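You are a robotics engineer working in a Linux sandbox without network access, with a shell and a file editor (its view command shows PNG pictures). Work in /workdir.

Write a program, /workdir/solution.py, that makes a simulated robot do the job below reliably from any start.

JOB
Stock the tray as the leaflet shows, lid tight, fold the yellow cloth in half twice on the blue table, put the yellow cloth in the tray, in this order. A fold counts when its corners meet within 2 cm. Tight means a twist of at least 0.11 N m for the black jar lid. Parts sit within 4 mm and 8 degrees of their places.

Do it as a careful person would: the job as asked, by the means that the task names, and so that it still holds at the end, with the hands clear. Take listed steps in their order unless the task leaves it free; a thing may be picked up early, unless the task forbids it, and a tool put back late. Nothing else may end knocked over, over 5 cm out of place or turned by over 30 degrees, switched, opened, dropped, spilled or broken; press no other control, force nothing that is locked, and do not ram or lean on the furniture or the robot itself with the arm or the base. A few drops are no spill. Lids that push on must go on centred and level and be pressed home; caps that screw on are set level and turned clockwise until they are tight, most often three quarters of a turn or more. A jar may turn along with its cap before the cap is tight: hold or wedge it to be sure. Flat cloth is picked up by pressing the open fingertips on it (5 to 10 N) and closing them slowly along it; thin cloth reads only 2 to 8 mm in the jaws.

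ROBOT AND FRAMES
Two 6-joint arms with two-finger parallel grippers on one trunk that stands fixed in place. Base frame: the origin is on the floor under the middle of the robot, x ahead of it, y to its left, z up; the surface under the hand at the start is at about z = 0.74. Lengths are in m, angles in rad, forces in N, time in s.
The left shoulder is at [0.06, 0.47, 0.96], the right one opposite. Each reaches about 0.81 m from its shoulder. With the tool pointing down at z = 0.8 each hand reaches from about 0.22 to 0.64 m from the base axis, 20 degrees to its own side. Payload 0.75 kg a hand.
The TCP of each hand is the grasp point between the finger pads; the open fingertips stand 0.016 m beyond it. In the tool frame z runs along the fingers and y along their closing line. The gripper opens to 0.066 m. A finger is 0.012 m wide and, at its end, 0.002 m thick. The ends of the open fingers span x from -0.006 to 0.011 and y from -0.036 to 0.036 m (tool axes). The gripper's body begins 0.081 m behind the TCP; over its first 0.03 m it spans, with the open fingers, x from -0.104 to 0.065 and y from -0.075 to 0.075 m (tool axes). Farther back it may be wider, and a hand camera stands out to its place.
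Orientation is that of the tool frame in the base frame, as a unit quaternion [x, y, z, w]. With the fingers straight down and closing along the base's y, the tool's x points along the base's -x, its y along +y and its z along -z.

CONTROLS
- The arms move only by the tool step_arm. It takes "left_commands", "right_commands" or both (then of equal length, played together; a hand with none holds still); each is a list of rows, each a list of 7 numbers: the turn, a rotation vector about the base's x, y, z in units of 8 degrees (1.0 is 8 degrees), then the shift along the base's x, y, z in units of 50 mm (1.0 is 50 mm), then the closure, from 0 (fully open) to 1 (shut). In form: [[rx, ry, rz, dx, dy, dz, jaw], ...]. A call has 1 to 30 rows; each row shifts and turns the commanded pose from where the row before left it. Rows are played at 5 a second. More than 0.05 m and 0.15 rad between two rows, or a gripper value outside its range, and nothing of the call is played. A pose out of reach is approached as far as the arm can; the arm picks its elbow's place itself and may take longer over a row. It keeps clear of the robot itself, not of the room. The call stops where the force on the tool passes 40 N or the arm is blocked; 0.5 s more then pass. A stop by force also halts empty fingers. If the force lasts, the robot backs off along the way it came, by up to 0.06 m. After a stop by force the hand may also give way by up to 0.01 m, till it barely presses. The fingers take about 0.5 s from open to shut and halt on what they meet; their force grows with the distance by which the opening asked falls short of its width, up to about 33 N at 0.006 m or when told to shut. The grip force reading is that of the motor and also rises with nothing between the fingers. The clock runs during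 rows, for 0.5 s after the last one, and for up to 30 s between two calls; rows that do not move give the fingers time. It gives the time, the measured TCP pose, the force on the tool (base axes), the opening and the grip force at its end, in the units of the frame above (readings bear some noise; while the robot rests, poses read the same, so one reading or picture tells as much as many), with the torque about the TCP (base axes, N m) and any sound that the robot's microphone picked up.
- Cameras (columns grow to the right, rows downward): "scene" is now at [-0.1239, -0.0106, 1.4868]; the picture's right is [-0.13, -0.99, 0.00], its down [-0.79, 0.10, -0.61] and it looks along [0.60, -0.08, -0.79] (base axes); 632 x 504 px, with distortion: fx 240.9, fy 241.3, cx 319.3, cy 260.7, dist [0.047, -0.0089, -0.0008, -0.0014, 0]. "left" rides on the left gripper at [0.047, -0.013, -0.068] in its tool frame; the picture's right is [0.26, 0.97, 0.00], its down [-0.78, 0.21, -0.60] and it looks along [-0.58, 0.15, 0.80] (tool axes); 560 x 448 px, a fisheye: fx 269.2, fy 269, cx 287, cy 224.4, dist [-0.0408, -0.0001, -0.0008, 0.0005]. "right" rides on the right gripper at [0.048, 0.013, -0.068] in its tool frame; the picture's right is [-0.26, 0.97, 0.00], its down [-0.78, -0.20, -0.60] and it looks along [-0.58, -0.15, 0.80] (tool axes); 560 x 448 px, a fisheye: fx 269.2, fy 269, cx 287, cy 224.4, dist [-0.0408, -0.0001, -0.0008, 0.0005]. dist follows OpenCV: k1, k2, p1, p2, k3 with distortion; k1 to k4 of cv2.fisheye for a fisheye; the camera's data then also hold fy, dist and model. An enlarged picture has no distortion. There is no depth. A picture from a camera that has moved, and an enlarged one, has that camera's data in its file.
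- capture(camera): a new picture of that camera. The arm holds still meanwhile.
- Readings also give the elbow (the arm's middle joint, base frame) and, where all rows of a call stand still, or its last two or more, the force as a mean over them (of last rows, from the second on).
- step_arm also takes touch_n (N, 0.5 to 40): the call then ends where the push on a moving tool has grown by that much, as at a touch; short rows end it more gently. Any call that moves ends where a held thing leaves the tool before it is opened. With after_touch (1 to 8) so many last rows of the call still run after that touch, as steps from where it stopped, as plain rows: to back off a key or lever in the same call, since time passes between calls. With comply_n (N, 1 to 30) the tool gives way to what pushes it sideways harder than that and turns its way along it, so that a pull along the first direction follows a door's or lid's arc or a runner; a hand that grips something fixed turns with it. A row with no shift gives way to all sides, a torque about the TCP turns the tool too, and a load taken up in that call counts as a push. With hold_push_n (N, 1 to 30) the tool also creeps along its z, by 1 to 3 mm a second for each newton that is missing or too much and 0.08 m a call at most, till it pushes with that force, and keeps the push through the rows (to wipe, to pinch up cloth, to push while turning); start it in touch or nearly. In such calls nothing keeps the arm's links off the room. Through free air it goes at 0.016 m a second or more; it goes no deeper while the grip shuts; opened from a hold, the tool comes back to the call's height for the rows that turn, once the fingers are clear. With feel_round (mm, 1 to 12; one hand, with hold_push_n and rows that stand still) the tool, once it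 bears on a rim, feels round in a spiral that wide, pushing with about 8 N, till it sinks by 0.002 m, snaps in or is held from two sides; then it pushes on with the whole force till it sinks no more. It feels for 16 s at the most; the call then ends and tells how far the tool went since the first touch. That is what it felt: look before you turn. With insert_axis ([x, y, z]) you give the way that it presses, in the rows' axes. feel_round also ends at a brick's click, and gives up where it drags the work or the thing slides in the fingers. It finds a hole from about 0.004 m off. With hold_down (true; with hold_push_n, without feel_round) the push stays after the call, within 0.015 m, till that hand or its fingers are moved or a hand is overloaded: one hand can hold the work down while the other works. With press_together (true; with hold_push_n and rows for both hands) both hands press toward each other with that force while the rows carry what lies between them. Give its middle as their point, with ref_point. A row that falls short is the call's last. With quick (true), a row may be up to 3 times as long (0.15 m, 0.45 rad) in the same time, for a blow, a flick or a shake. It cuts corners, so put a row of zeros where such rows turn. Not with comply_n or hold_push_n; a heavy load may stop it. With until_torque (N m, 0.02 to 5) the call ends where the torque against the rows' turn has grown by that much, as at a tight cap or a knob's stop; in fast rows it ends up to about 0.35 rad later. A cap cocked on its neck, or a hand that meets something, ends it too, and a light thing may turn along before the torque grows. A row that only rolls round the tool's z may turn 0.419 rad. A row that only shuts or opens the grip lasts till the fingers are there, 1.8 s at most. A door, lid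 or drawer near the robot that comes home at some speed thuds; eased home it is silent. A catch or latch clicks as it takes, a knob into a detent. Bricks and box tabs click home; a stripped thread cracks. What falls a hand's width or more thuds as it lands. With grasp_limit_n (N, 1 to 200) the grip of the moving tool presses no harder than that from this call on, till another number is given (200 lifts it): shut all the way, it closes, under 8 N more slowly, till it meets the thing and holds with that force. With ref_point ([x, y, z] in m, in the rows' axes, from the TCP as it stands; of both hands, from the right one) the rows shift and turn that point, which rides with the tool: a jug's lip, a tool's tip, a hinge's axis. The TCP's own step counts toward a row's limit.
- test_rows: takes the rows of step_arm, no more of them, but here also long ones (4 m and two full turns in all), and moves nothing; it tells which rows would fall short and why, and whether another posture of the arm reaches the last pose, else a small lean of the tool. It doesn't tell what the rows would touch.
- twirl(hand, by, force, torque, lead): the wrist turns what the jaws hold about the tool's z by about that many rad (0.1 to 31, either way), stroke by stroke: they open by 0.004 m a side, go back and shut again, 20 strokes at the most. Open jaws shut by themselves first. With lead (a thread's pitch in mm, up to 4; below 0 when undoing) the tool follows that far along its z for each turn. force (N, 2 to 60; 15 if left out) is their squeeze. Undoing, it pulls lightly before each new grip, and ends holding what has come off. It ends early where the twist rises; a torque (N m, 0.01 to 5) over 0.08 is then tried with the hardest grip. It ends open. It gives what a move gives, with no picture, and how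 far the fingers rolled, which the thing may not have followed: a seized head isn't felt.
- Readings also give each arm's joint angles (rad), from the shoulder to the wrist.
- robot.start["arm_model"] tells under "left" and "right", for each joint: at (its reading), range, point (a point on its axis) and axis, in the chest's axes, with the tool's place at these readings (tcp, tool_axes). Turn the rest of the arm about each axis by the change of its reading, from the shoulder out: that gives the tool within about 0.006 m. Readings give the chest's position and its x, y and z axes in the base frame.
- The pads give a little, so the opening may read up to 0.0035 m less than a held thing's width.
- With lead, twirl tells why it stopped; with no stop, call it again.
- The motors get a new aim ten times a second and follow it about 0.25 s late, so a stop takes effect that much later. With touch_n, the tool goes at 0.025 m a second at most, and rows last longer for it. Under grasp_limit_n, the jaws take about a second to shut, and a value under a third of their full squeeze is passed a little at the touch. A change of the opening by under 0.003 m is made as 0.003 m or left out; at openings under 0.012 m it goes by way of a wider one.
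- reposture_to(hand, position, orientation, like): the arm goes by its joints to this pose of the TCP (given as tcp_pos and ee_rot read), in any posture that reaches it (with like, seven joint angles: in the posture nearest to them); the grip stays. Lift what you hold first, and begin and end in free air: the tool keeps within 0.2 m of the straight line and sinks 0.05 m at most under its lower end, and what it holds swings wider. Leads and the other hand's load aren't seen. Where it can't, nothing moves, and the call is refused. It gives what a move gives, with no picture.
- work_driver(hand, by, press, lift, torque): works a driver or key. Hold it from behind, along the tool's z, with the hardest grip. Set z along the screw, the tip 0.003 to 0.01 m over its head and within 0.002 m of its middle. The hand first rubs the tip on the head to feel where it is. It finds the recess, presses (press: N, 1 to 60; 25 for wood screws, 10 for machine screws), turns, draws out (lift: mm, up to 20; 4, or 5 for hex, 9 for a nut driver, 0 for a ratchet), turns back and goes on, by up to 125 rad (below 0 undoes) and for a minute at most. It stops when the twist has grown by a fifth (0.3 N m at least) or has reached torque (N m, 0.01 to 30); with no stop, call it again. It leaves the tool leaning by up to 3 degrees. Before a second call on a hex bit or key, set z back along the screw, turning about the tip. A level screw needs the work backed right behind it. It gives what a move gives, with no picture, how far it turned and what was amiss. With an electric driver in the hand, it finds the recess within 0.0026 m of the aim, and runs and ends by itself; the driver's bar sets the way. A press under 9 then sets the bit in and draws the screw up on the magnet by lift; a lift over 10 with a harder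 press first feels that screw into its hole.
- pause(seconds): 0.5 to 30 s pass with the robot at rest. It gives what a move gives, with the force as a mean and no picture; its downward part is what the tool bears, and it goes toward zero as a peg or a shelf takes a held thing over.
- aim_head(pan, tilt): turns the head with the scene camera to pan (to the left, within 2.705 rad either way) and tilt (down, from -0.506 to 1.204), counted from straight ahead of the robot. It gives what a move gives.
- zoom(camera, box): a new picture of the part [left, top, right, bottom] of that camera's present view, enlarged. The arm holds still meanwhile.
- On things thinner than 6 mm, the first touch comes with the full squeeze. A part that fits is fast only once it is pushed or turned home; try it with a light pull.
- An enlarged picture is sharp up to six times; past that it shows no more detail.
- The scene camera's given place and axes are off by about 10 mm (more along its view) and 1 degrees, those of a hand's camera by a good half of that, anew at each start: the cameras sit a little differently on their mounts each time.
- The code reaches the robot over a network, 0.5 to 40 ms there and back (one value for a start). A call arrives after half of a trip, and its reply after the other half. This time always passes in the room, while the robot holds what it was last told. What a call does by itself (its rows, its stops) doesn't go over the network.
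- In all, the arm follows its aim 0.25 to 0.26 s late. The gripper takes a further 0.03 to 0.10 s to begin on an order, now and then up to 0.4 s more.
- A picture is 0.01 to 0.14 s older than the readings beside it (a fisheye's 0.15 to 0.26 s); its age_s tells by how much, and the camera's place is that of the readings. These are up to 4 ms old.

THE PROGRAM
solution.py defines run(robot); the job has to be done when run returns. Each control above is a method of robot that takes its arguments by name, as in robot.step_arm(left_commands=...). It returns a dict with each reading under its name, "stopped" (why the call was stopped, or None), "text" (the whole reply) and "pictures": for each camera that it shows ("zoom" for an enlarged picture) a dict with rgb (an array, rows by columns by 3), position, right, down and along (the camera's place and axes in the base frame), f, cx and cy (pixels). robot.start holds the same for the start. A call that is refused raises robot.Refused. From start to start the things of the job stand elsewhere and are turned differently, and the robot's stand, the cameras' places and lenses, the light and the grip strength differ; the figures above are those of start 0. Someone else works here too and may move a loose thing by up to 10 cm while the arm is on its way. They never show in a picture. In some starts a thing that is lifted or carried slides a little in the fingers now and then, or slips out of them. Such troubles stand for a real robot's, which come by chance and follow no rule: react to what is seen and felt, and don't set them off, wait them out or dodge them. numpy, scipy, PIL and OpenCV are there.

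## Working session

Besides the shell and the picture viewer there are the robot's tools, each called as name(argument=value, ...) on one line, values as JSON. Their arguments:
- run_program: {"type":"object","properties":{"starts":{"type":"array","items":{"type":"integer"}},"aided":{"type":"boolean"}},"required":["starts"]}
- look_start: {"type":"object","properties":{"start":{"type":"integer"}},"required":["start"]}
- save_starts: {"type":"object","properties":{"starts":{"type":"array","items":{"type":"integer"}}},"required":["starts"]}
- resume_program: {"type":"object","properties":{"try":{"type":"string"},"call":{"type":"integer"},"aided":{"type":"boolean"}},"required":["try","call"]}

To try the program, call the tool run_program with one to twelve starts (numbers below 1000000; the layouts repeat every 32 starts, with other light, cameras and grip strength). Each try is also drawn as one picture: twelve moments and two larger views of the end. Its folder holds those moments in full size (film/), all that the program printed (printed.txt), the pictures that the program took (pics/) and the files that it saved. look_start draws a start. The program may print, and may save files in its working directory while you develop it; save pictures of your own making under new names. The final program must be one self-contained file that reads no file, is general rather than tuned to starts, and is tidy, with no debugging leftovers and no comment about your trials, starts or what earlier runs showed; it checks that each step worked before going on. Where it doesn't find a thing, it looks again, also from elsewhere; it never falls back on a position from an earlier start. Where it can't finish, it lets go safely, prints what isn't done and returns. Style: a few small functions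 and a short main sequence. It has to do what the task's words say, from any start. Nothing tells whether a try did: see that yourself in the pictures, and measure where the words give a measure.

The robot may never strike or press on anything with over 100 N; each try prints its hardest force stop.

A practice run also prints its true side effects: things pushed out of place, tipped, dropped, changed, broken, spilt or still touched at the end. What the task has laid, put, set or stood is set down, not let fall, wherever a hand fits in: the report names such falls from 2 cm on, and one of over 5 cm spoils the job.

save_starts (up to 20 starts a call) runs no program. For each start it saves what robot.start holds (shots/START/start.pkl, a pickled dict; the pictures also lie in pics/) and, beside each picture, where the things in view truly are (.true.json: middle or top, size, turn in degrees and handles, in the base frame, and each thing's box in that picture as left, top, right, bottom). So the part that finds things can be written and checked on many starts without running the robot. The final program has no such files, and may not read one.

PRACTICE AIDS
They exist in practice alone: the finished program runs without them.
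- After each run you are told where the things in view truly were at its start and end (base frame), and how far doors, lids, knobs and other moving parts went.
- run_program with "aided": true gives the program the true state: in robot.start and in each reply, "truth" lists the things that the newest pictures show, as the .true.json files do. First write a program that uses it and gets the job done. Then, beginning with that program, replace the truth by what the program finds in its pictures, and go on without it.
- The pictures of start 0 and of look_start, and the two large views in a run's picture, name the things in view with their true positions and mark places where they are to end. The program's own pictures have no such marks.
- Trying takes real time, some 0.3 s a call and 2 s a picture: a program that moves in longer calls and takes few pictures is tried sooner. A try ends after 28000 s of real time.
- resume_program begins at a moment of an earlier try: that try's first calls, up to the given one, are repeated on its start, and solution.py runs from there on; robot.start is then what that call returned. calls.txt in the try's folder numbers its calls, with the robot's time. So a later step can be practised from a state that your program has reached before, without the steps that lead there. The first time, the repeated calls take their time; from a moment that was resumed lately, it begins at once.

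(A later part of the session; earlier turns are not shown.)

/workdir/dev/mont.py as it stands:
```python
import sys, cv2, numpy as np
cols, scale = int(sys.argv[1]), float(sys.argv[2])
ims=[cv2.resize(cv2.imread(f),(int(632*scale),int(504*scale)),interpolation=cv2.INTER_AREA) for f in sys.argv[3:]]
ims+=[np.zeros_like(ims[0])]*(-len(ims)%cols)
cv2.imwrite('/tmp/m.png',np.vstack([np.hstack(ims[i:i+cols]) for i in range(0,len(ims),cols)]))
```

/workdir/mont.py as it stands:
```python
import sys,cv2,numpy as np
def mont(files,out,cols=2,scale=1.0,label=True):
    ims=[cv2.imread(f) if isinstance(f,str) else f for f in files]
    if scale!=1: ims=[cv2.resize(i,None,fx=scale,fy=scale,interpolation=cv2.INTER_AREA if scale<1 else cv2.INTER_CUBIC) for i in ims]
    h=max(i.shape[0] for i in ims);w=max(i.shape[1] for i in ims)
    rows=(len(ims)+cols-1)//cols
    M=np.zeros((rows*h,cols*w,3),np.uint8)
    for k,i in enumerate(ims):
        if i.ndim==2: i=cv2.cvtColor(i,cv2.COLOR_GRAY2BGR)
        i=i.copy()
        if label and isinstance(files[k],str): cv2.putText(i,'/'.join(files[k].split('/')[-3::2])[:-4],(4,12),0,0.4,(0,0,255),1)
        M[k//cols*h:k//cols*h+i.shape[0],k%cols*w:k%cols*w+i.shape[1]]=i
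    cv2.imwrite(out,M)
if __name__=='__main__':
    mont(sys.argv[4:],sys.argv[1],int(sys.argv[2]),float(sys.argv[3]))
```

```bash
cd /workdir && cat dev/traymove.py | head -30; python3 dev/traymove.py 040 2>&1 | grep -A12 "start101\|start115\|start105" | cut -c1-200 | head -60; grep -v "\] move\|\] press" runs/040_start104/log.txt | tail -22 | cut -c1-200
```

```text
import sys,pickle,glob,numpy as np
for run in sys.argv[1:]:
  for d in sorted(glob.glob(f'/workdir/runs/{run}*')):
    f=open(d+'/log.pkl','rb'); last=None; out=[]
    while True:
        try: n,name,kw,q=pickle.load(f)
        except EOFError: break
        for t in q.get('truth') or []:
            if t['name']=='wooden tray':
                p=np.round(t['centre'],3)
                if last is None or np.abs(p-last).max()>0.002: out.append((n,round(q.get('time',0)),p[:2].tolist(),t.get('yaw')))
                last=p
    if len(out)>1: print(d.split('/')[-1],out)
040_start101 [(0, 0, [0.45, -0.182], -90.0), (155, 174, [0.456, -0.193], -94.0), (185, 210, [0.459, -0.2], -96.0), (206, 232, [0.462, -0.205], -97.0), (227, 254, [0.464, -0.212], -99.0), (247, 273, [0
040_start102 [(0, 0, [0.45, -0.282], -90.0), (186, 204, [0.452, -0.279], -91.0), (205, 226, [0.466, -0.261], -93.0)]
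040_start103 [(0, 0, [0.45, -0.282], -90.0), (221, 244, [0.461, -0.269], -92.0)]
040_start106 [(0, 0, [0.45, -0.282], -90.0), (277, 300, [0.45, -0.281], -90.0)]
040_start115 [(0, 0, [0.45, -0.232], -90.0), (208, 220, [0.448, -0.234], -90.0)]
040_start118 [(0, 0, [0.5, -0.282], -90.0), (211, 231, [0.504, -0.279], -91.0), (213, 232, [0.513, -0.286], -94.0), (214, 232, [0.514, -0.29], -95.0)]
040_start119 [(0, 0, [0.5, -0.232], -90.0), (114, 122, [0.503, -0.23], -90.0)]
040_start96 [(0, 0, [0.45, -0.282], -90.0), (196, 209, [0.46, -0.27], -91.0), (219, 236, [0.469, -0.259], -94.0)]
040_start97 [(0, 0, [0.45, -0.282], -90.0), (224, 237, [0.459, -0.269], -91.0), (248, 268, [0.472, -0.253], -93.0)]
[83 t=88] cost 4.538014570946745 4.538014570946745
[83 t=88] plan jar right [ 0.3497 -0.0412  0.7831] [ 0.3   0.17 -0.94] None
[86 t=95] take jar 0.94 [ 0.4 -0.4  0.6] [ 1.7  3.6 53.  11.5 -4.2  4.6]
[93 t=99] take jar 0.84 [-0.3  0.1  0. ] [ 0.6  0.  12.3 -0.2  1.1  6.4]
[105 t=110] held jar 0.0 0.84 [ 0.1  0.1  0.5 -0.2 -0.2  0.1]
[112 t=116] put jar [ 1.2 -0.2  0.5  1.3 -3.6 -6.8]
[118 t=122] tray [0.9178] [ 0.7  0.5 -2.3]
[119 t=122] seated jar 0.78 [ 2.1 -0.2  0.7  0.4 -0.9 -0. ] [0.3068]
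[120 t=122] tray [0.9211] [ 0.7  0.6 -2.2]
[121 t=122] search lid [(1, np.float64(1.0))] [0.5356 0.0022 0.7399]
[121 t=122] search spray [(1, np.float64(0.95)), (0, np.float64(0.43)), (0, np.float64(0.42)), (0, np.float64(0.3)), (0, np.float64(0.4))] [0.6078 0.0806 0.7399]
[121 t=122] search roll-on [(1, np.float64(0.94)), (0, np.float64(0.66)), (0, np.float64(0.56)), (0, np.float64(0.4)), (0, np.float64(0.58))] [0.3392 0.0405 0.7399]
[121 t=122] search stick [(1, np.float64(0.31)), (0, np.float64(0.92)), (0, np.float64(0.64)), (0, np.float64(0.92)), (0, np.float64(0.64))] [0.3878 0.0453 0.7478]
[121 t=122] cost 4.713339911695466 4.713339911695466
[121 t=122] plan lid right [0.5328 0.0006 0.7575] [ 0.43  0.25 -0.87] None
[124 t=129] take lid 0.0 [0. 0. 0.] [-4.1  2.7 38.3 -3.2  3.3  0.5]
[129 t=136] tray [0.9178] [ 0.7  0.5 -2.4]
[130 t=136] search lid [(1, np.float64(1.0))] [ 0.5902 -0.0789  0.7399]
[130 t=136] search spray [(1, np.float64(0.96)), (0, np.float64(0.45)), (0, np.float64(0.42)), (0, np.float64(0.25)), (0, np.float64(0.26))] [0.6078 0.0805 0.7399]
[130 t=136] search roll-on [(1, np.float64(0.94)), (0, np.float64(0.67)), (0, np.float64(0.32)), (0, np.float64(0.54)), (0, np.float64(0.3))] [0.3392 0.0405 0.7399]
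[130 t=136] search stick [(1, np.float64(0.24)), (0, np.float64(0.92)), (0, np.float64(0.63)), (0, np.float64(0.92)), (0, np.float64(0.62))] [0.3876 0.0453 0.7478]
[130 t=136] cost inf inf
```

```bash
cd /workdir && grep -n "\] S \|missed\|\] tray" runs/040_start101/log.txt | sed 's/twist.*tray/tray/' | cut -c1-100 | head -24; sed -n '/\] stroke 12 24/,/\] stroke 10 16/p' runs/040_start101/log.txt | head -60 | cut -c1-190
```

```text
24:[47 t=57] tray [0.9803] [ 0.   0.  -0.1]
61:[84 t=99] tray [0.9375] [0.1 0.2 0.3]
63:[86 t=99] tray [0.9375] [0.1 0.2 0.3]
94:[113 t=129] tray [0.9243] [0.  0.2 0.4]
108:[129 t=144] S pressed tray [0.45, -0.182] -90.0
110:[131 t=147] S turned  tray [0.449, -0.182] -90.0
125:[151 t=167] S pressed tray [0.449, -0.183] -90.0
127:[153 t=173] S turned  tray [0.449, -0.184] -90.0
134:[164 t=187] missed
137:[167 t=191] tray [0.9145] [  7.2 -12.5 -72.6]
149:[181 t=205] S pressed tray [0.457, -0.194] -94.0
151:[183 t=208] S turned  tray [0.457, -0.194] -94.0
165:[202 t=227] S pressed tray [0.46, -0.201] -96.0
167:[204 t=230] S turned  tray [0.459, -0.201] -96.0
181:[223 t=249] S pressed tray [0.463, -0.206] -98.0
183:[225 t=252] S turned  tray [0.462, -0.207] -98.0
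197:[244 t=271] S pressed tray [0.464, -0.212] -99.0
199:[246 t=273] S turned  tray [0.463, -0.213] -99.0
213:[264 t=289] S pressed tray [0.461, -0.217] -100.0
215:[266 t=291] S turned  tray [0.461, -0.217] -100.0
230:[285 t=308] S pressed tray [0.461, -0.219] -101.0
232:[287 t=310] S turned  tray [0.46, -0.219] -101.0
246:[305 t=327] S pressed tray [0.462, -0.222] -102.0
248:[307 t=329] S turned  tray [0.462, -0.222] -102.0
[149 t=166] stroke 12 24 16.5
[150 t=167] press right [ 0.5699 -0.1098  0.813 ] [11.5  7.2 13.6] [-0.15, 0.4, 0.1] 0.0445 
[151 t=167] S pressed twist 0.1 -0.08 F [11.5  7.2 13.6] moved [-0.8  0.4 -0.2] w 0.0445 jar 65.0 lid 160.0 0.803 tray [0.449, -0.183] -90.0
[152 t=173] press right [ 0.5663 -0.1056  0.8102] [-11.   -6.7  23.4] [-0.16, -0.21, 0.16] 0.0445 
[153 t=173] S turned  twist 0.16 0.2 F [-11.   -6.7  23.4] moved [ 1.  -1.2 -2.8] w 0.0445 jar 61.0 lid 54.0 0.802 tray [0.449, -0.184] -90.0
[157 t=178] move right [ 0.5802 -0.1221  0.8308] [ 5.8 -5.   0.3 -0.3  0.5 -0.3] [ 2.   1.5 -7. ] 0.0556 
[158 t=179] move right [ 0.5855 -0.1275  0.8811] [-0.1  0.1  0.2 -0.1 -0.  -0.3] [ 1.8  1.1 -4.7] 0.0556 
[159 t=183] move right [ 0.5691 -0.1085  0.8492] [-0.5 -1.5  2.4  0.2  0.4  0.4] [-9.  -3.7  1. ] 0.0616 
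[161 t=184] take lid 0.21 [  1.9 -10.2  -0. ] [-3.3  8.3 33.8  5.9  4.7  7.1]
[163 t=186] move right [ 0.5692 -0.1088  0.8704] [ 1.   0.7 -0.8 -0.  -0.1  0.3] [-1.  -0.9 -4.8] 0.0556 
[164 t=187] move right [ 0.5577 -0.1158  0.9196] [ 1.4 -0.5 -2.  -0.1 -0.2 -0.3] [17.5  9.9  0.1] 0.0556 
[164 t=187] missed
[165 t=188] move right [ 0.5591 -0.1162  0.9576] [-1.1 -1.3  3.4 -0.1  0.  -0.1] [-14.1  -7.9  -2.9] 0.0556 
[166 t=191] move right [ 0.3  -0.45  1.06] [ 0.6 -1.2  2.6  0.4 -0.7  0. ] [6.2 0.3 2.8] 0.0556 
[167 t=191] tray [0.9145] [  7.2 -12.5 -72.6]
[168 t=196] move right [ 0.5816 -0.1298  0.8492] [-2.5  1.5 -1.5 -0.8  0.3 -0.4] [-15.6  -8.6   0.7] 0.0616 
[170 t=197] take lid 1.0 [-0.1  1.9 -1.4] [-1.8  0.1 31.9 -9.3 -4.  -1.6]
[171 t=197] move right [ 0.5828 -0.1272  0.8381] [-0.4  0.9  1.7 -0.2 -0.4 -0. ] [-7.7 -2.7  2. ] 0.0616 
[172 t=198] move right [ 0.5828 -0.1272  0.834 ] [ 0.9 -1.6  0.2  0.4  0.3  0. ] [-8.9 -5.   1.2] 0.0616 
[173 t=199] move right [ 0.5828 -0.1272  0.8301] [ 0.6 -0.5 -1.4 -0.  -0.1  0.1] [1.1 0.4 2.8] 0.0616 
[175 t=200] take lid 0.9 [0.  0.3 0. ] [ 0.5 -0.9 10.7 -4.7 -0.1  1.4]
[176 t=200] move right [ 0.5828 -0.127   0.8215] [-0.4  0.   2.  -0.2  0.1  0.1] [2.6 1.  3.6] 0.0616 
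[177 t=201] move right [ 0.5828 -0.127   0.8195] [-1.1  1.3 -0.6  0.2  0.2  0.1] [3.1 1.1 2.8] 0.0616 
[178 t=202] move right [ 0.5828 -0.127   0.8162] [ 0.3 -0.6  0.3  0.2 -0.  -0. ] [ 0.2 -0.5  4.2] 0.0616 
[179 t=204] stroke 10 16 16.3
```

```bash
cd /workdir && cat dev/prof.py | head -40; ls runs/040_start119/*.state runs/040_start100/*.state runs/040_start101/*.state; grep -h "\] leaflet\|\] desk" runs/040_start{104,119,100,101}/log.txt; grep -h "\] take .* 0\.[01][0-9]* " runs/0{10,39,40}_*/log.txt | cut -c1-80
```

```text
import sys; sys.path.insert(0,'/workdir/dev')
from replay import *
NAMES={'jar':'white tester jar','lid':'black jar lid','spray':'tester spray','roll-on':'orange roll-on','stick':'massage stick'}
def true_pose(part,t,G=np.eye(4)):
    x=t[NAMES[part.name]]; c=np.array(x['centre'])
    if x['tilt']>45:
        ax=towards(x['yaw']+90); T=frame(c,np.cross(UP,ax)*np.radians(x['tilt']))
    else: T=frame(c)
    return G@T@frame((0,0,-part.height/2))
def closeups(s):
    run=f'/workdir/runs/009_start{s}'; cal=pickle.load(open(f'/workdir/dev/cal{s}.pkl','rb')); rb=Replay(run); t=truths(rb.log)
    names={int(os.path.basename(f)[:4]):pickle.load(open(f,'rb'))[0] for f in glob.glob(run+'/*_view.pkl')}
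    out={}
    for side in('left','right'):
        arm=Arm(rb,side); arm.error=cal[side]
        for v in hand_views(run,side,arm):
            if v.n in names: out.setdefault(names[v.n],[]).append(v)
    n0=[e[0] for e in rb.log if e[1]=='zoom'][4]
    for k,n in enumerate(('white tester jar','tester spray','orange roll-on','massage stick','black jar lid')):
        out.setdefault(n,[]).append(View(withpics(run,rb.log[n0+k])['pictures']['zoom'],cal['correction']))
    return out,t,cal['G']
if __name__=='__main__':
    ims=[]
    for s in (1,8,12):
        V,t,G=closeups(s)
        for p in make_parts():
            T=true_pose(p,t,G); res=[]
            for k,v in enumerate(V[NAMES[p.name]]):
                if v.picture.get('model')=='fisheye': continue
                sp=[0.01,0.01,1e-5,1e-5,1e-5,0.1 if p.name=='stick' else 1e-5]
                x,sh=fit_shape([v],p,lambda x:[nudged(T,x)],sp,reaches=(30,20,12,8,5,3))
                res.append((np.round(x[:2]*1000,1).tolist(),round(sh[0],2)))
                if s==1 and k<4:
                    P=nudged(T,x); ims.append(dots(v,apply(P,p.edges(apply(inv(P),v.eye),3)[0]),scale=1))
            print(s,p.name,res)
    save('/tmp/m.png',*[cv2.resize(i,None,fx=.8,fy=.8,interpolation=cv2.INTER_AREA) for i in ims],cols=4)
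runs/040_start100/0218_lid.state
runs/040_start101/0114_lid.state
runs/040_start119/0154_lid.state
[44 t=47] desk [0.295 0.    0.74 ] 0.0
[45 t=47] leaflet 0.89172083 [0.6972 0.0459 0.74  ] 2.0
[44 t=49] desk [ 0.2988 -0.0021  0.74  ] -0.40066528320312506
[45 t=49] leaflet 0.8760725 [0.6757 0.1566 0.74  ] 6.000000000000001
[44 t=50] desk [ 0.2427 -0.0018  0.74  ] -0.4307937622070312
[45 t=50] leaflet 0.87141347 [0.6448 0.0058 0.74  ] -4.0
[45 t=57] desk [0.25 0.   0.74] 0.0
[46 t=57] leaflet 0.8766093 [0.651  0.0932 0.74  ] 0.0
[56 t=66] take jar 0.83 [-0.4  0.1  0.4] [ 0.8 -0.3  9.5 -1.7 -2.5  3. ]
[86 t=98] take jar 0.04 [-0.6  0.   0. ] [ 2.2  2.3 46.3 -4.8 -1.9  2.6]
[102 t=118] take jar 0.88 [ 0.1  0.1 -0. ] [ -1.4  -3.9   8.8 -15.4   8.1  -7.3]
[176 t=190] take lid 0.93 [ 0.   0.1 -0.5] [-0.   0.6 10.2  0.5 -0.9  2. ]
[190 t=215] take lid 0.82 [ 3.4  0.9 -1.4] [-2.   0.1 40.2 -6.  -5.3 -3.4]
[195 t=218] take lid 0.93 [ 0.1 -0.3 -0.3] [ 1.4  0.6 10.8  3.9 -6.4  4.2]
[216 t=249] take lid 0.92 [-0.   0.1 -0.2] [-0.9  0.4 11.9 -4.8 -4.1  4.4]
[237 t=280] take lid 0.94 [ 0.1  0.5 -0.1] [-0.8 -2.6 10.1 -0.9  0.3 -0.8]
[274 t=340] take lid 0.92 [0.2 0.1 0.3] [-1.7 -1.1 12.   1.5 11.7 -1.6]
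[333 t=413] take spray 0.63 [ 1.9  0.1 -0.3] [-3.5 -0.7 58.2 -4.4  1.8  4.9]
[122 t=136] take lid 0.0 [0. 0. 0.] [ 0.3  2.9 34.6 -6.2  3.4 -1.7]
[131 t=150] take lid 0.81 [ 0.1 -2.8 -1.7] [ 6.3  2.4 44.   1.6  7.9  4.2]
[170 t=186] take lid 0.9 [ 0.1  0.1 -0.4] [ 0.1 -0.1 12.9  0.8  7.1 -3.8]
[183 t=211] take lid 0.95 [-1.2  0.1 -1.4] [ 2.6  0.2 42.3  7.5 -3.6  0.2]
[189 t=214] take lid 0.86 [0.3 0.1 0. ] [-1.7  0.6  9.6 -5.1  9.4  3.5]
[210 t=244] take lid 0.9 [ 0.1  0.  -0.3] [-0.2 -0.1 12.3 -1.3  1.2 -0.7]
[253 t=312] take lid 0.88 [ 0.1 -0.   0.1] [-2.2 -0.8 10.2 -3.8 10.9 -0.7]
[298 t=384] take lid 0.87 [-0.   0.1  0.1] [ 0.4  0.2 12.7  5.5  3.3 -0.8]
[362 t=457] take roll-on 0.85 [ 0.1 -0.3 -0.3] [ 0.  -1.1 11.6 -3.4  1.9  1.8]
[93 t=104] take lid 0.89 [ 0.1 -0.2  0.7] [-1.7  0.4  9.8 -2.4  7.1  1.5]
[144 t=158] take lid 0.79 [-0.1  0.1  0.3] [-2.1 -0.9  3.4 -6.3  5.  -4.6]
[187 t=210] take lid 0.88 [0.1 0.  0.6] [ 0.1  0.  11.5 -1.7 -2.6  2.3]
[229 t=261] take lid 0.8 [ 0.1 -0.1  0.8] [-0.9  0.5  9.3 -0.2 -4.5  5.2]
[276 t=320] take spray 0.52 [-0.6  0.1 -1. ] [ 0.7  0.4 13.   2.8 -0.2 -1.5]
[305 t=350] take spray 0.57 [ 1.7  0.1 -0.2] [-5.1 -1.  56.9 -4.2  5.7 12.3]
[348 t=389] take roll-on 0.74 [ 0.1  0.2 -0.7] [-1.6 -1.5  9.6 -7.9  7.5  1.7]
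[418 t=455] take stick 0.78 [-0.   0.1  0.2] [-0.2 -0.5 10.7  4.9 -0.1 -2.1]
[58 t=67] take jar 0.84 [-0.2  0.1  0.1] [ 0.6 -0.5 13.1  3.   1.2  0.2]
[124 t=132] take lid 0.86 [-0.1  0.1  0.7] [ 0.9 -0.9 10.4 -8.2  5.6 -2.9]
[196 t=212] take lid 0.94 [ 0.1 -0.4  1.1] [-1.8  0.4  8.8 -3.5 13.2  0.7]
[262 t=289] take lid 0.93 [ 0.1 -0.6  1. ] [-2.   0.8  6.3 -0.4  7.3 -1.4]
[285 t=312] take lid 0.94 [-0.3  0.1  0.4] [ 0.6 -0.8  9.9 -4.4  3.6  2.9]
[346 t=376] take lid 0.89 [-0.1 -0.1  1. ] [-1.5  0.1  6.4 -0.6  2.3 -1.7]
[361 t=394] take lid 0.94 [ 0.1  0.7 -1.3] [ 2.9 -2.7 44.6  9.1 -9.8  2.3]
[367 t=398] take lid 0.92 [ 0.1 -0.   0.8] [-1.5 -0.8  8.8 -6.4 10.8  0.8]
[466 t=499] take lid 0.87 [-0.2  0.1  1. ] [-1.2 -1.6  8.2 -5.2 10.6  2.7]
[507 t=541] take lid 0.83 [-0.6 -0.3  1.2] [ 0.2  0.1  7.9  0.1  2.1 -2.8]
[600 t=639] take spray 0.75 [ 0.2  0.1 -0.3] [ 0.8  0.5 12.9  3.7 -3.   2.3]
[624 t=666] take spray 0.71 [ 1.5 -1.1 -0.4] [-0.7  2.4 57.1 -5.9  0.1  0.8]
[631 t=671] take spray 0.77 [0.3 0.1 0. ] [-1.9  0.7 11.6  4.2 -2.3  2.1]
[729 t=766] take stick 0.88 [ 0.1 -0.7 -1.3] [ 0.3  4.2 43.6 14.4  7.3  8.9]
[97 t=112] take lid 0.94 [ 0.1 -0.1  0.2] [-0.2  0.8 12.3  0.4  0.6 -0.9]
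[147 t=173] take lid 0.92 [ 0.   0.1 -0.1] [-1.2 -0.6 11.2 -1.9  4.1  0.2]
[59 t=71] take jar 0.81 [0.2 0.1 0.6] [ 0.7 -0.  12.1 -2.2 -1.1  6.6]
[93 t=104] take jar 0.82 [-0.1  0.1  0.2] [-1.  -0.9 11.2 -5.   2.   0.7]
[121 t=133] take lid 0.0 [0. 0. 0.] [ 4.1 -3.8 38.9 -1.1  2.1 -1.7]
[166 t=182] take lid 0.93 [ 0.5  0.1 -0.4] [-2.  -1.3 12.7 -2.   7.2 -3.4]
[196 t=211] take lid 0.82 [ 0.1 -0.  -0.2] [-0.2 -1.2 11.2  0.8  1.8 -4.7]
[215 t=239] take lid 0.86 [ 0.1  0.2 -0.3] [ 0.9 -0.2 12.9  2.4 -5.3 -5.6]
[236 t=269] take lid 0.87 [ 0.2 -0.   0.4] [-2.6  0.3 10.8 -1.1  0.1  4.8]
[251 t=296] take lid 0.87 [ 0.1  0.8 -1.2] [ 2.4 -1.2 40.9  1.2 -6.7  1.7]
[282 t=337] take spray 0.69 [-0.7  0.2  1. ] [ 1.7  0.1 11.7 -5.3 -1.8  0.6]
[184 t=163] take jar 0.83 [-0.2  0.1  0.1] [ 0.3 -0.7 12.8 -0.3  0.6  0.3]
[301 t=285] take lid 0.85 [ 0.1  0.1 -0.4] [-1.3 -1.1  7.9 -2.5  3.9 -3.2]
[338 t=348] take lid 0.92 [ 0.2  0.1 -0.6] [ 0.1 -0.1 40.6  3.6 -7.8 -2.4]
[343 t=351] take lid 0.87 [-0.3  0.1  0.4] [ 1.4  0.  12.3 -0.2 -2.7 -5. ]
[400 t=436] take lid 0.92 [-0.1 -0.4  0.6] [-1.9  0.1  8.1 -0.7 11.1  1.6]
[90 t=105] take jar 0.84 [ 0.1 -0.1 -0.1] [-0.6 -1.2 11.7  1.9 -0.3 -4.9]
[182 t=201] take lid 0.92 [ 0.1 -0.2 -0.1] [ 0.1  1.  12.5  1.4 -5.8 -1.9]
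[196 t=229] take lid 0.92 [ 1.   0.1 -0.7] [-1.2 -0.2 39.2  8.3 -3.7  6.2]
[202 t=232] take lid 0.9 [ 0.1 -0.3  0.3] [-0.9  1.8 11.4  1.6  4.2  5.4]
[244 t=297] take lid 0.85 [0.1 0.1 0.1] [ 0.1 -0.2 12.2 -0.5 -1.8 -1.6]
[263 t=325] take lid 0.88 [ 0.  -0.1  0.3] [ 0.1  1.2  9.9  4.7  1.6 -1.8]
[327 t=399] take roll-on 0.82 [ 0.4  0.1 -0.5] [-0.7  1.2 11.1  2.6 -4.9  0.4]
[177 t=195] take lid 0.98 [-0.1  0.1 -0.3] [-0.4 -0.  11.8 -0.8  4.6 -3.3]
[198 t=223] take lid 0.96 [-0.   0.1  0.6] [-1.9  0.9 10.6 -2.2  5.8 -0. ]
[285 t=341] take lid 0.85 [0.3 0.1 0.6] [-0.7 -1.2  7.3 -5.1 -0.4 -3.1]
[312 t=376] take spray 0.7 [ 0.1  0.1 -0.2] [-1.5 -1.   9.4 -1.3 -3.6 -1.3]
[414 t=476] take stick 0.82 [ 0.   0.1 -0.4] [ 0.7 -1.2 11.8 -8.3 -4.1 -0.7]
[58 t=68] take jar 0.82 [-0.3  0.1  0.1] [-0.9 -0.7 10.4 -6.8  4.8  5.2]
[99 t=105] take lid 0.9 [0.2 0.3 0.5] [-0.3 -0.1 11.4  0.1  0.2  5.8]
[131 t=134] take lid 0.83 [-0.2  0.2 -0.4] [ 0.1 -0.  11.4  6.8 -0.3 -1. ]
[171 t=194] take lid 0.81 [ 0.3  0.1 -0.1] [-1.6 -1.2  7.7 -4.9  4.2 -7.2]
[225 t=258] take roll-on 0.86 [-2.2  0.2 -0.3] [-1.6  0.1 63.  -8.2 16.3  2.2]
[267 t=295] take stick 0.0 [0. 0. 0.] [-31.  -61.3 312.9  11.6 -12.7 -36.2]
[128 t=138] take lid 0.93 [-0.2  0.1  0.3] [ 0.9  0.3 12.  -1.  -2.4 -0.8]
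[178 t=190] take lid 0.92 [0.  0.1 0.7] [-2.  -0.6  9.7 -4.6  5.8  0.7]
[194 t=212] take lid 0.87 [ 0.5 -0.  -0.9] [ 0.1 -1.2 42.5 -4.7 -9.5  8.6]
[333 t=347] take stick 0.87 [ 0.  -0.1 -0. ] [-1.4  0.1 12.5 -4.4  2.6  6. ]
[53 t=68] take jar 0.0 [0. 0. 0.] [-0.3  0.8 53.5  9.7 -6.9  6.5]
[109 t=127] take lid 0.96 [ 0.3  0.1 -0.2] [ 0.6 -0.4 12.   1.4 -0.1  0.7]
[57 t=68] take jar 0.83 [-0.   0.1  0.1] [-0.5 -0.1  8.  -3.3 -1.6  6.2]
[81 t=98] take jar 0.73 [ 0.3  0.1 -0.6] [-0.4 -0.7 12.  -5.   1.7 -2.8]
[113 t=134] take jar 0.86 [ 0.3 -0.  -0.1] [ 0.5  0.1 12.5 -0.1 -6.7  4.2]
[146 t=166] take lid 0.02 [6.1 1.9 0. ] [ -7.9  -4.1  37.4 -11.3   6.1  -2.7]
[188 t=215] take lid 0.94 [ 0.1 -1.2 -1.4] [  2.1   0.   41.4 -13.5  -2.4  -0.6]
[284 t=323] take lid 0.88 [ 0.1 -1.  -1.3] [ 0.1  1.2 36.7  7.1 -8.4  4.1]
[312 t=354] take lid 0.86 [ 0.2  0.3 -0.6] [ 0.1  0.2 12.4 -0.7 -2.1 -5.4]
[170 t=197] take lid 1.0 [-0.1  1.9 -1.4] [-1.8  0.1 31.9 -9.3 -4.  -1.6]
[259 t=284] take lid 0.92 [ 0.2 -0.4  0.5] [-0.5  0.1 11.5 -2.2  1.9 -1.5]
[299 t=321] take lid 0.85 [ 0.1 -0.1  0.3] [-1.7 -0.7  9.9 -1.6 12.4  0.2]
[340 t=360] take lid 0.88 [0.1 0.1 0.4] [-1.1  0.7  9.5  2.8  5.   2.1]
[401 t=421] take lid 0.99 [-0.1  0.1 -0.5] [-0.8 -1.2 10.7 -1.7  8.4 -0. ]
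[57 t=67] take jar 0.71 [0.  0.1 0.2] [ 1.1  1.  11.4  4.9 -8.7  6.8]
[122 t=128] take lid 0.78 [ 0.1  1.2 -1.3] [ -1.9   2.5  32.7 -10.8  -2.4   4.9]
[127 t=131] take lid 0.83 [ 0.3  0.1 -0.8] [-1.1 -0.6 12.7 -4.2 11.   0.4]
[146 t=153] take lid 0.84 [ 0.1  0.1 -0.9] [-1.7 -1.3  6.6 -5.5  6.8 -1.8]
[164 t=175] take lid 0.83 [ 0.3  0.1 -0.7] [ 0.   2.  12.3  2.3 -2.6  0.8]
[181 t=195] take lid 0.87 [ 0.1 -0.1 -0.7] [-0.3 -0.6 11.4  3.2  7.5 -3.3]
[129 t=140] take lid 0.89 [0.3 0.1 0. ] [ 0.1  1.3 12.6  7.7 -3.9 -3.4]
[178 t=192] take lid 0.88 [ 0.1  0.3 -0.8] [-2.3  0.6 13.  -3.3 15.8  1.2]
[192 t=211] take lid 0.72 [ 0.1  0.3 -0.7] [ -0.   -2.   34.3   7.6  -8.7 -10.1]
[234 t=265] take lid 0.81 [ 1.7  0.1 -1.1] [ -8.9  -6.8  34.9 -14.9 -10.6  -5.3]
[238 t=268] take lid 0.9 [ 0.   0.1 -0.5] [-0.6 -1.4 13.  -1.1  6.   1. ]
[59 t=66] take jar 0.85 [0.  0.1 0. ] [-1.  -0.6 10.9  2.5  6.7  2.7]
[93 t=99] take jar 0.84 [-0.3  0.1  0. ] [ 0.6  0.  12.3 -0.2  1.1  6.4]
[124 t=129] take lid 0.0 [0. 0. 0.] [-4.1  2.7 38.3 -3.2  3.3  0.5]
[94 t=106] take lid 0.88 [ 0.3  0.1 -0.2] [-0.2  0.1 11.8 -0.4  0.6 -1.4]
[147 t=162] take lid 0.88 [-0.4  0.1 -0.6] [-0.3  0.9 11.5  1.6  1.1 -5.8]
[167 t=187] take lid 0.93 [ 0.1  0.3 -0.4] [-0.9  0.2 12.3  0.3  0.   4.7]
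[231 t=265] take lid 0.89 [-0.2  0.2 -0.2] [ 0.9  0.1 10.9  4.6  2.  -3. ]
[95 t=103] take jar 0.83 [-0.3  0.1 -0. ] [-0.4 -0.5 10.9  0.3 -1.7  4.1]
[135 t=138] take lid 0.99 [ 0.1 -0.1  0.3] [-0.2 -0.6 11.8 -3.4  0.7  0. ]
[226 t=242] take lid 0.86 [ 0.1 -0.5 -1.2] [ 1.6  0.6 34.2  8.4 -0.7  8.8]
[253 t=272] take lid 0.92 [ 0.   0.3 -0.2] [-0.6 -1.5  8.7  0.1  4.  -0.9]
[219 t=232] take lid 0.88 [ 0.3  0.1 -0.3] [-1.5 -0.8 12.8 -6.3 11.1 -0.6]
[57 t=69] take jar 0.93 [ 0.5  0.1 -0.4] [ 0.1 -1.3 11.5 -4.6 -4.9  4. ]
[96 t=106] take lid 0.9 [ 0.1 -0.   0.1] [-0.2  0.3 11.5  2.4  0.1  0.3]
[129 t=136] take lid 1.0 [-0.4  0.1 -0.2] [-1.2  0.1  5.7 -1.5  2.   2.4]
[265 t=290] take lid 0.87 [-0.1 -0.3 -1.4] [ 1.   0.1 35.5 -1.7 -5.4  0.1]
[292 t=314] take lid 0.96 [ 0.1  0.2 -0.3] [-0.4  0.1 10.9  0.4  1.2 -0.9]
[59 t=68] take jar 0.72 [0.  0.1 0. ] [-0.3 -0.7 12.1  2.3  0.9 -0.1]
[93 t=105] take jar 0.79 [ 0.2 -0.1 -0.1] [-0.7 -0.2 11.8  0.6  0.1 -1.8]
[131 t=141] take lid 0.95 [ 0.1 -0.2  0.4] [ 0.4  1.1 11.7  0.4 -4.6  0.4]
[194 t=205] take lid 0.95 [ 0.2  0.1 -1.1] [-0.9 -0.5 38.9  7.2 -6.1  4.9]
[238 t=246] take lid 0.86 [-0.1  0.1  0.3] [ 0.8 -1.5 10.7  2.2  0.4  6.6]
[255 t=264] take lid 0.9 [ 0.1 -0.   0.7] [-1.   0.9  6.4  1.   3.2  1.6]
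[274 t=283] take lid 0.9 [ 0.1 -0.2  0.8] [-2.7  0.2 11.8 -1.3 10.2 -2.8]
[288 t=299] take lid 0.99 [ 1.7 -0.7 -0.6] [-2.1  0.1 36.1  4.6 -4.3 -0.3]
[51 t=65] take jar 0.87 [-1.2 -0.9  0.4] [ 0.1  2.7 47.8 -4.1 -4.8 13.1]
[90 t=100] take lid 0.96 [ 0.1 -1.4 -1.3] [-0.9 -0.1 38.3 -9.5 10.6  4. ]
[152 t=158] take lid 0.9 [ 0.2  0.2 -0.7] [-1.2  0.1 14.1 -3.   5.6  3.1]
[57 t=66] take jar 0.84 [0.1 0.1 0.2] [ 0.3  0.2 12.5 -1.5 -6.9  1.4]
[93 t=101] take jar 0.83 [ 0.1 -0.1  0.1] [-1.5 -0.  12.3  0.1 -1.9 -0.9]
[130 t=135] take lid 0.96 [ 0.4  0.  -0. ] [ 0.1 -0.3 12.6 -0.9 -3.8 -1.2]
[200 t=208] take lid 0.88 [ 0.2  0.1 -0.6] [ 0.  -0.  12.7  2.   0.1 -3.9]
[218 t=228] take lid 0.84 [ 0.2  0.1 -0.4] [-1.2 -2.  11.5 -3.1  6.8 -2.4]
[231 t=246] take lid 0.14 [5.3 4.6 0.2] [ -3.   -7.2  38.    7.9 -10.2  -1.5]
[242 t=260] take lid 0.82 [ 0.1  0.3 -0.4] [ 0.3 -1.  13.2 -0.5 -2.7 -2.2]
```

```bash
cd /workdir && ls runs/040_start104/p*zoom.png | tail -2; python3 dev/mont.py 2 1 $(ls runs/040_start104/p*zoom.png | tail -2)
```

```text
runs/040_start104/p0129_zoom.png
runs/040_start104/p0130_zoom.png
```

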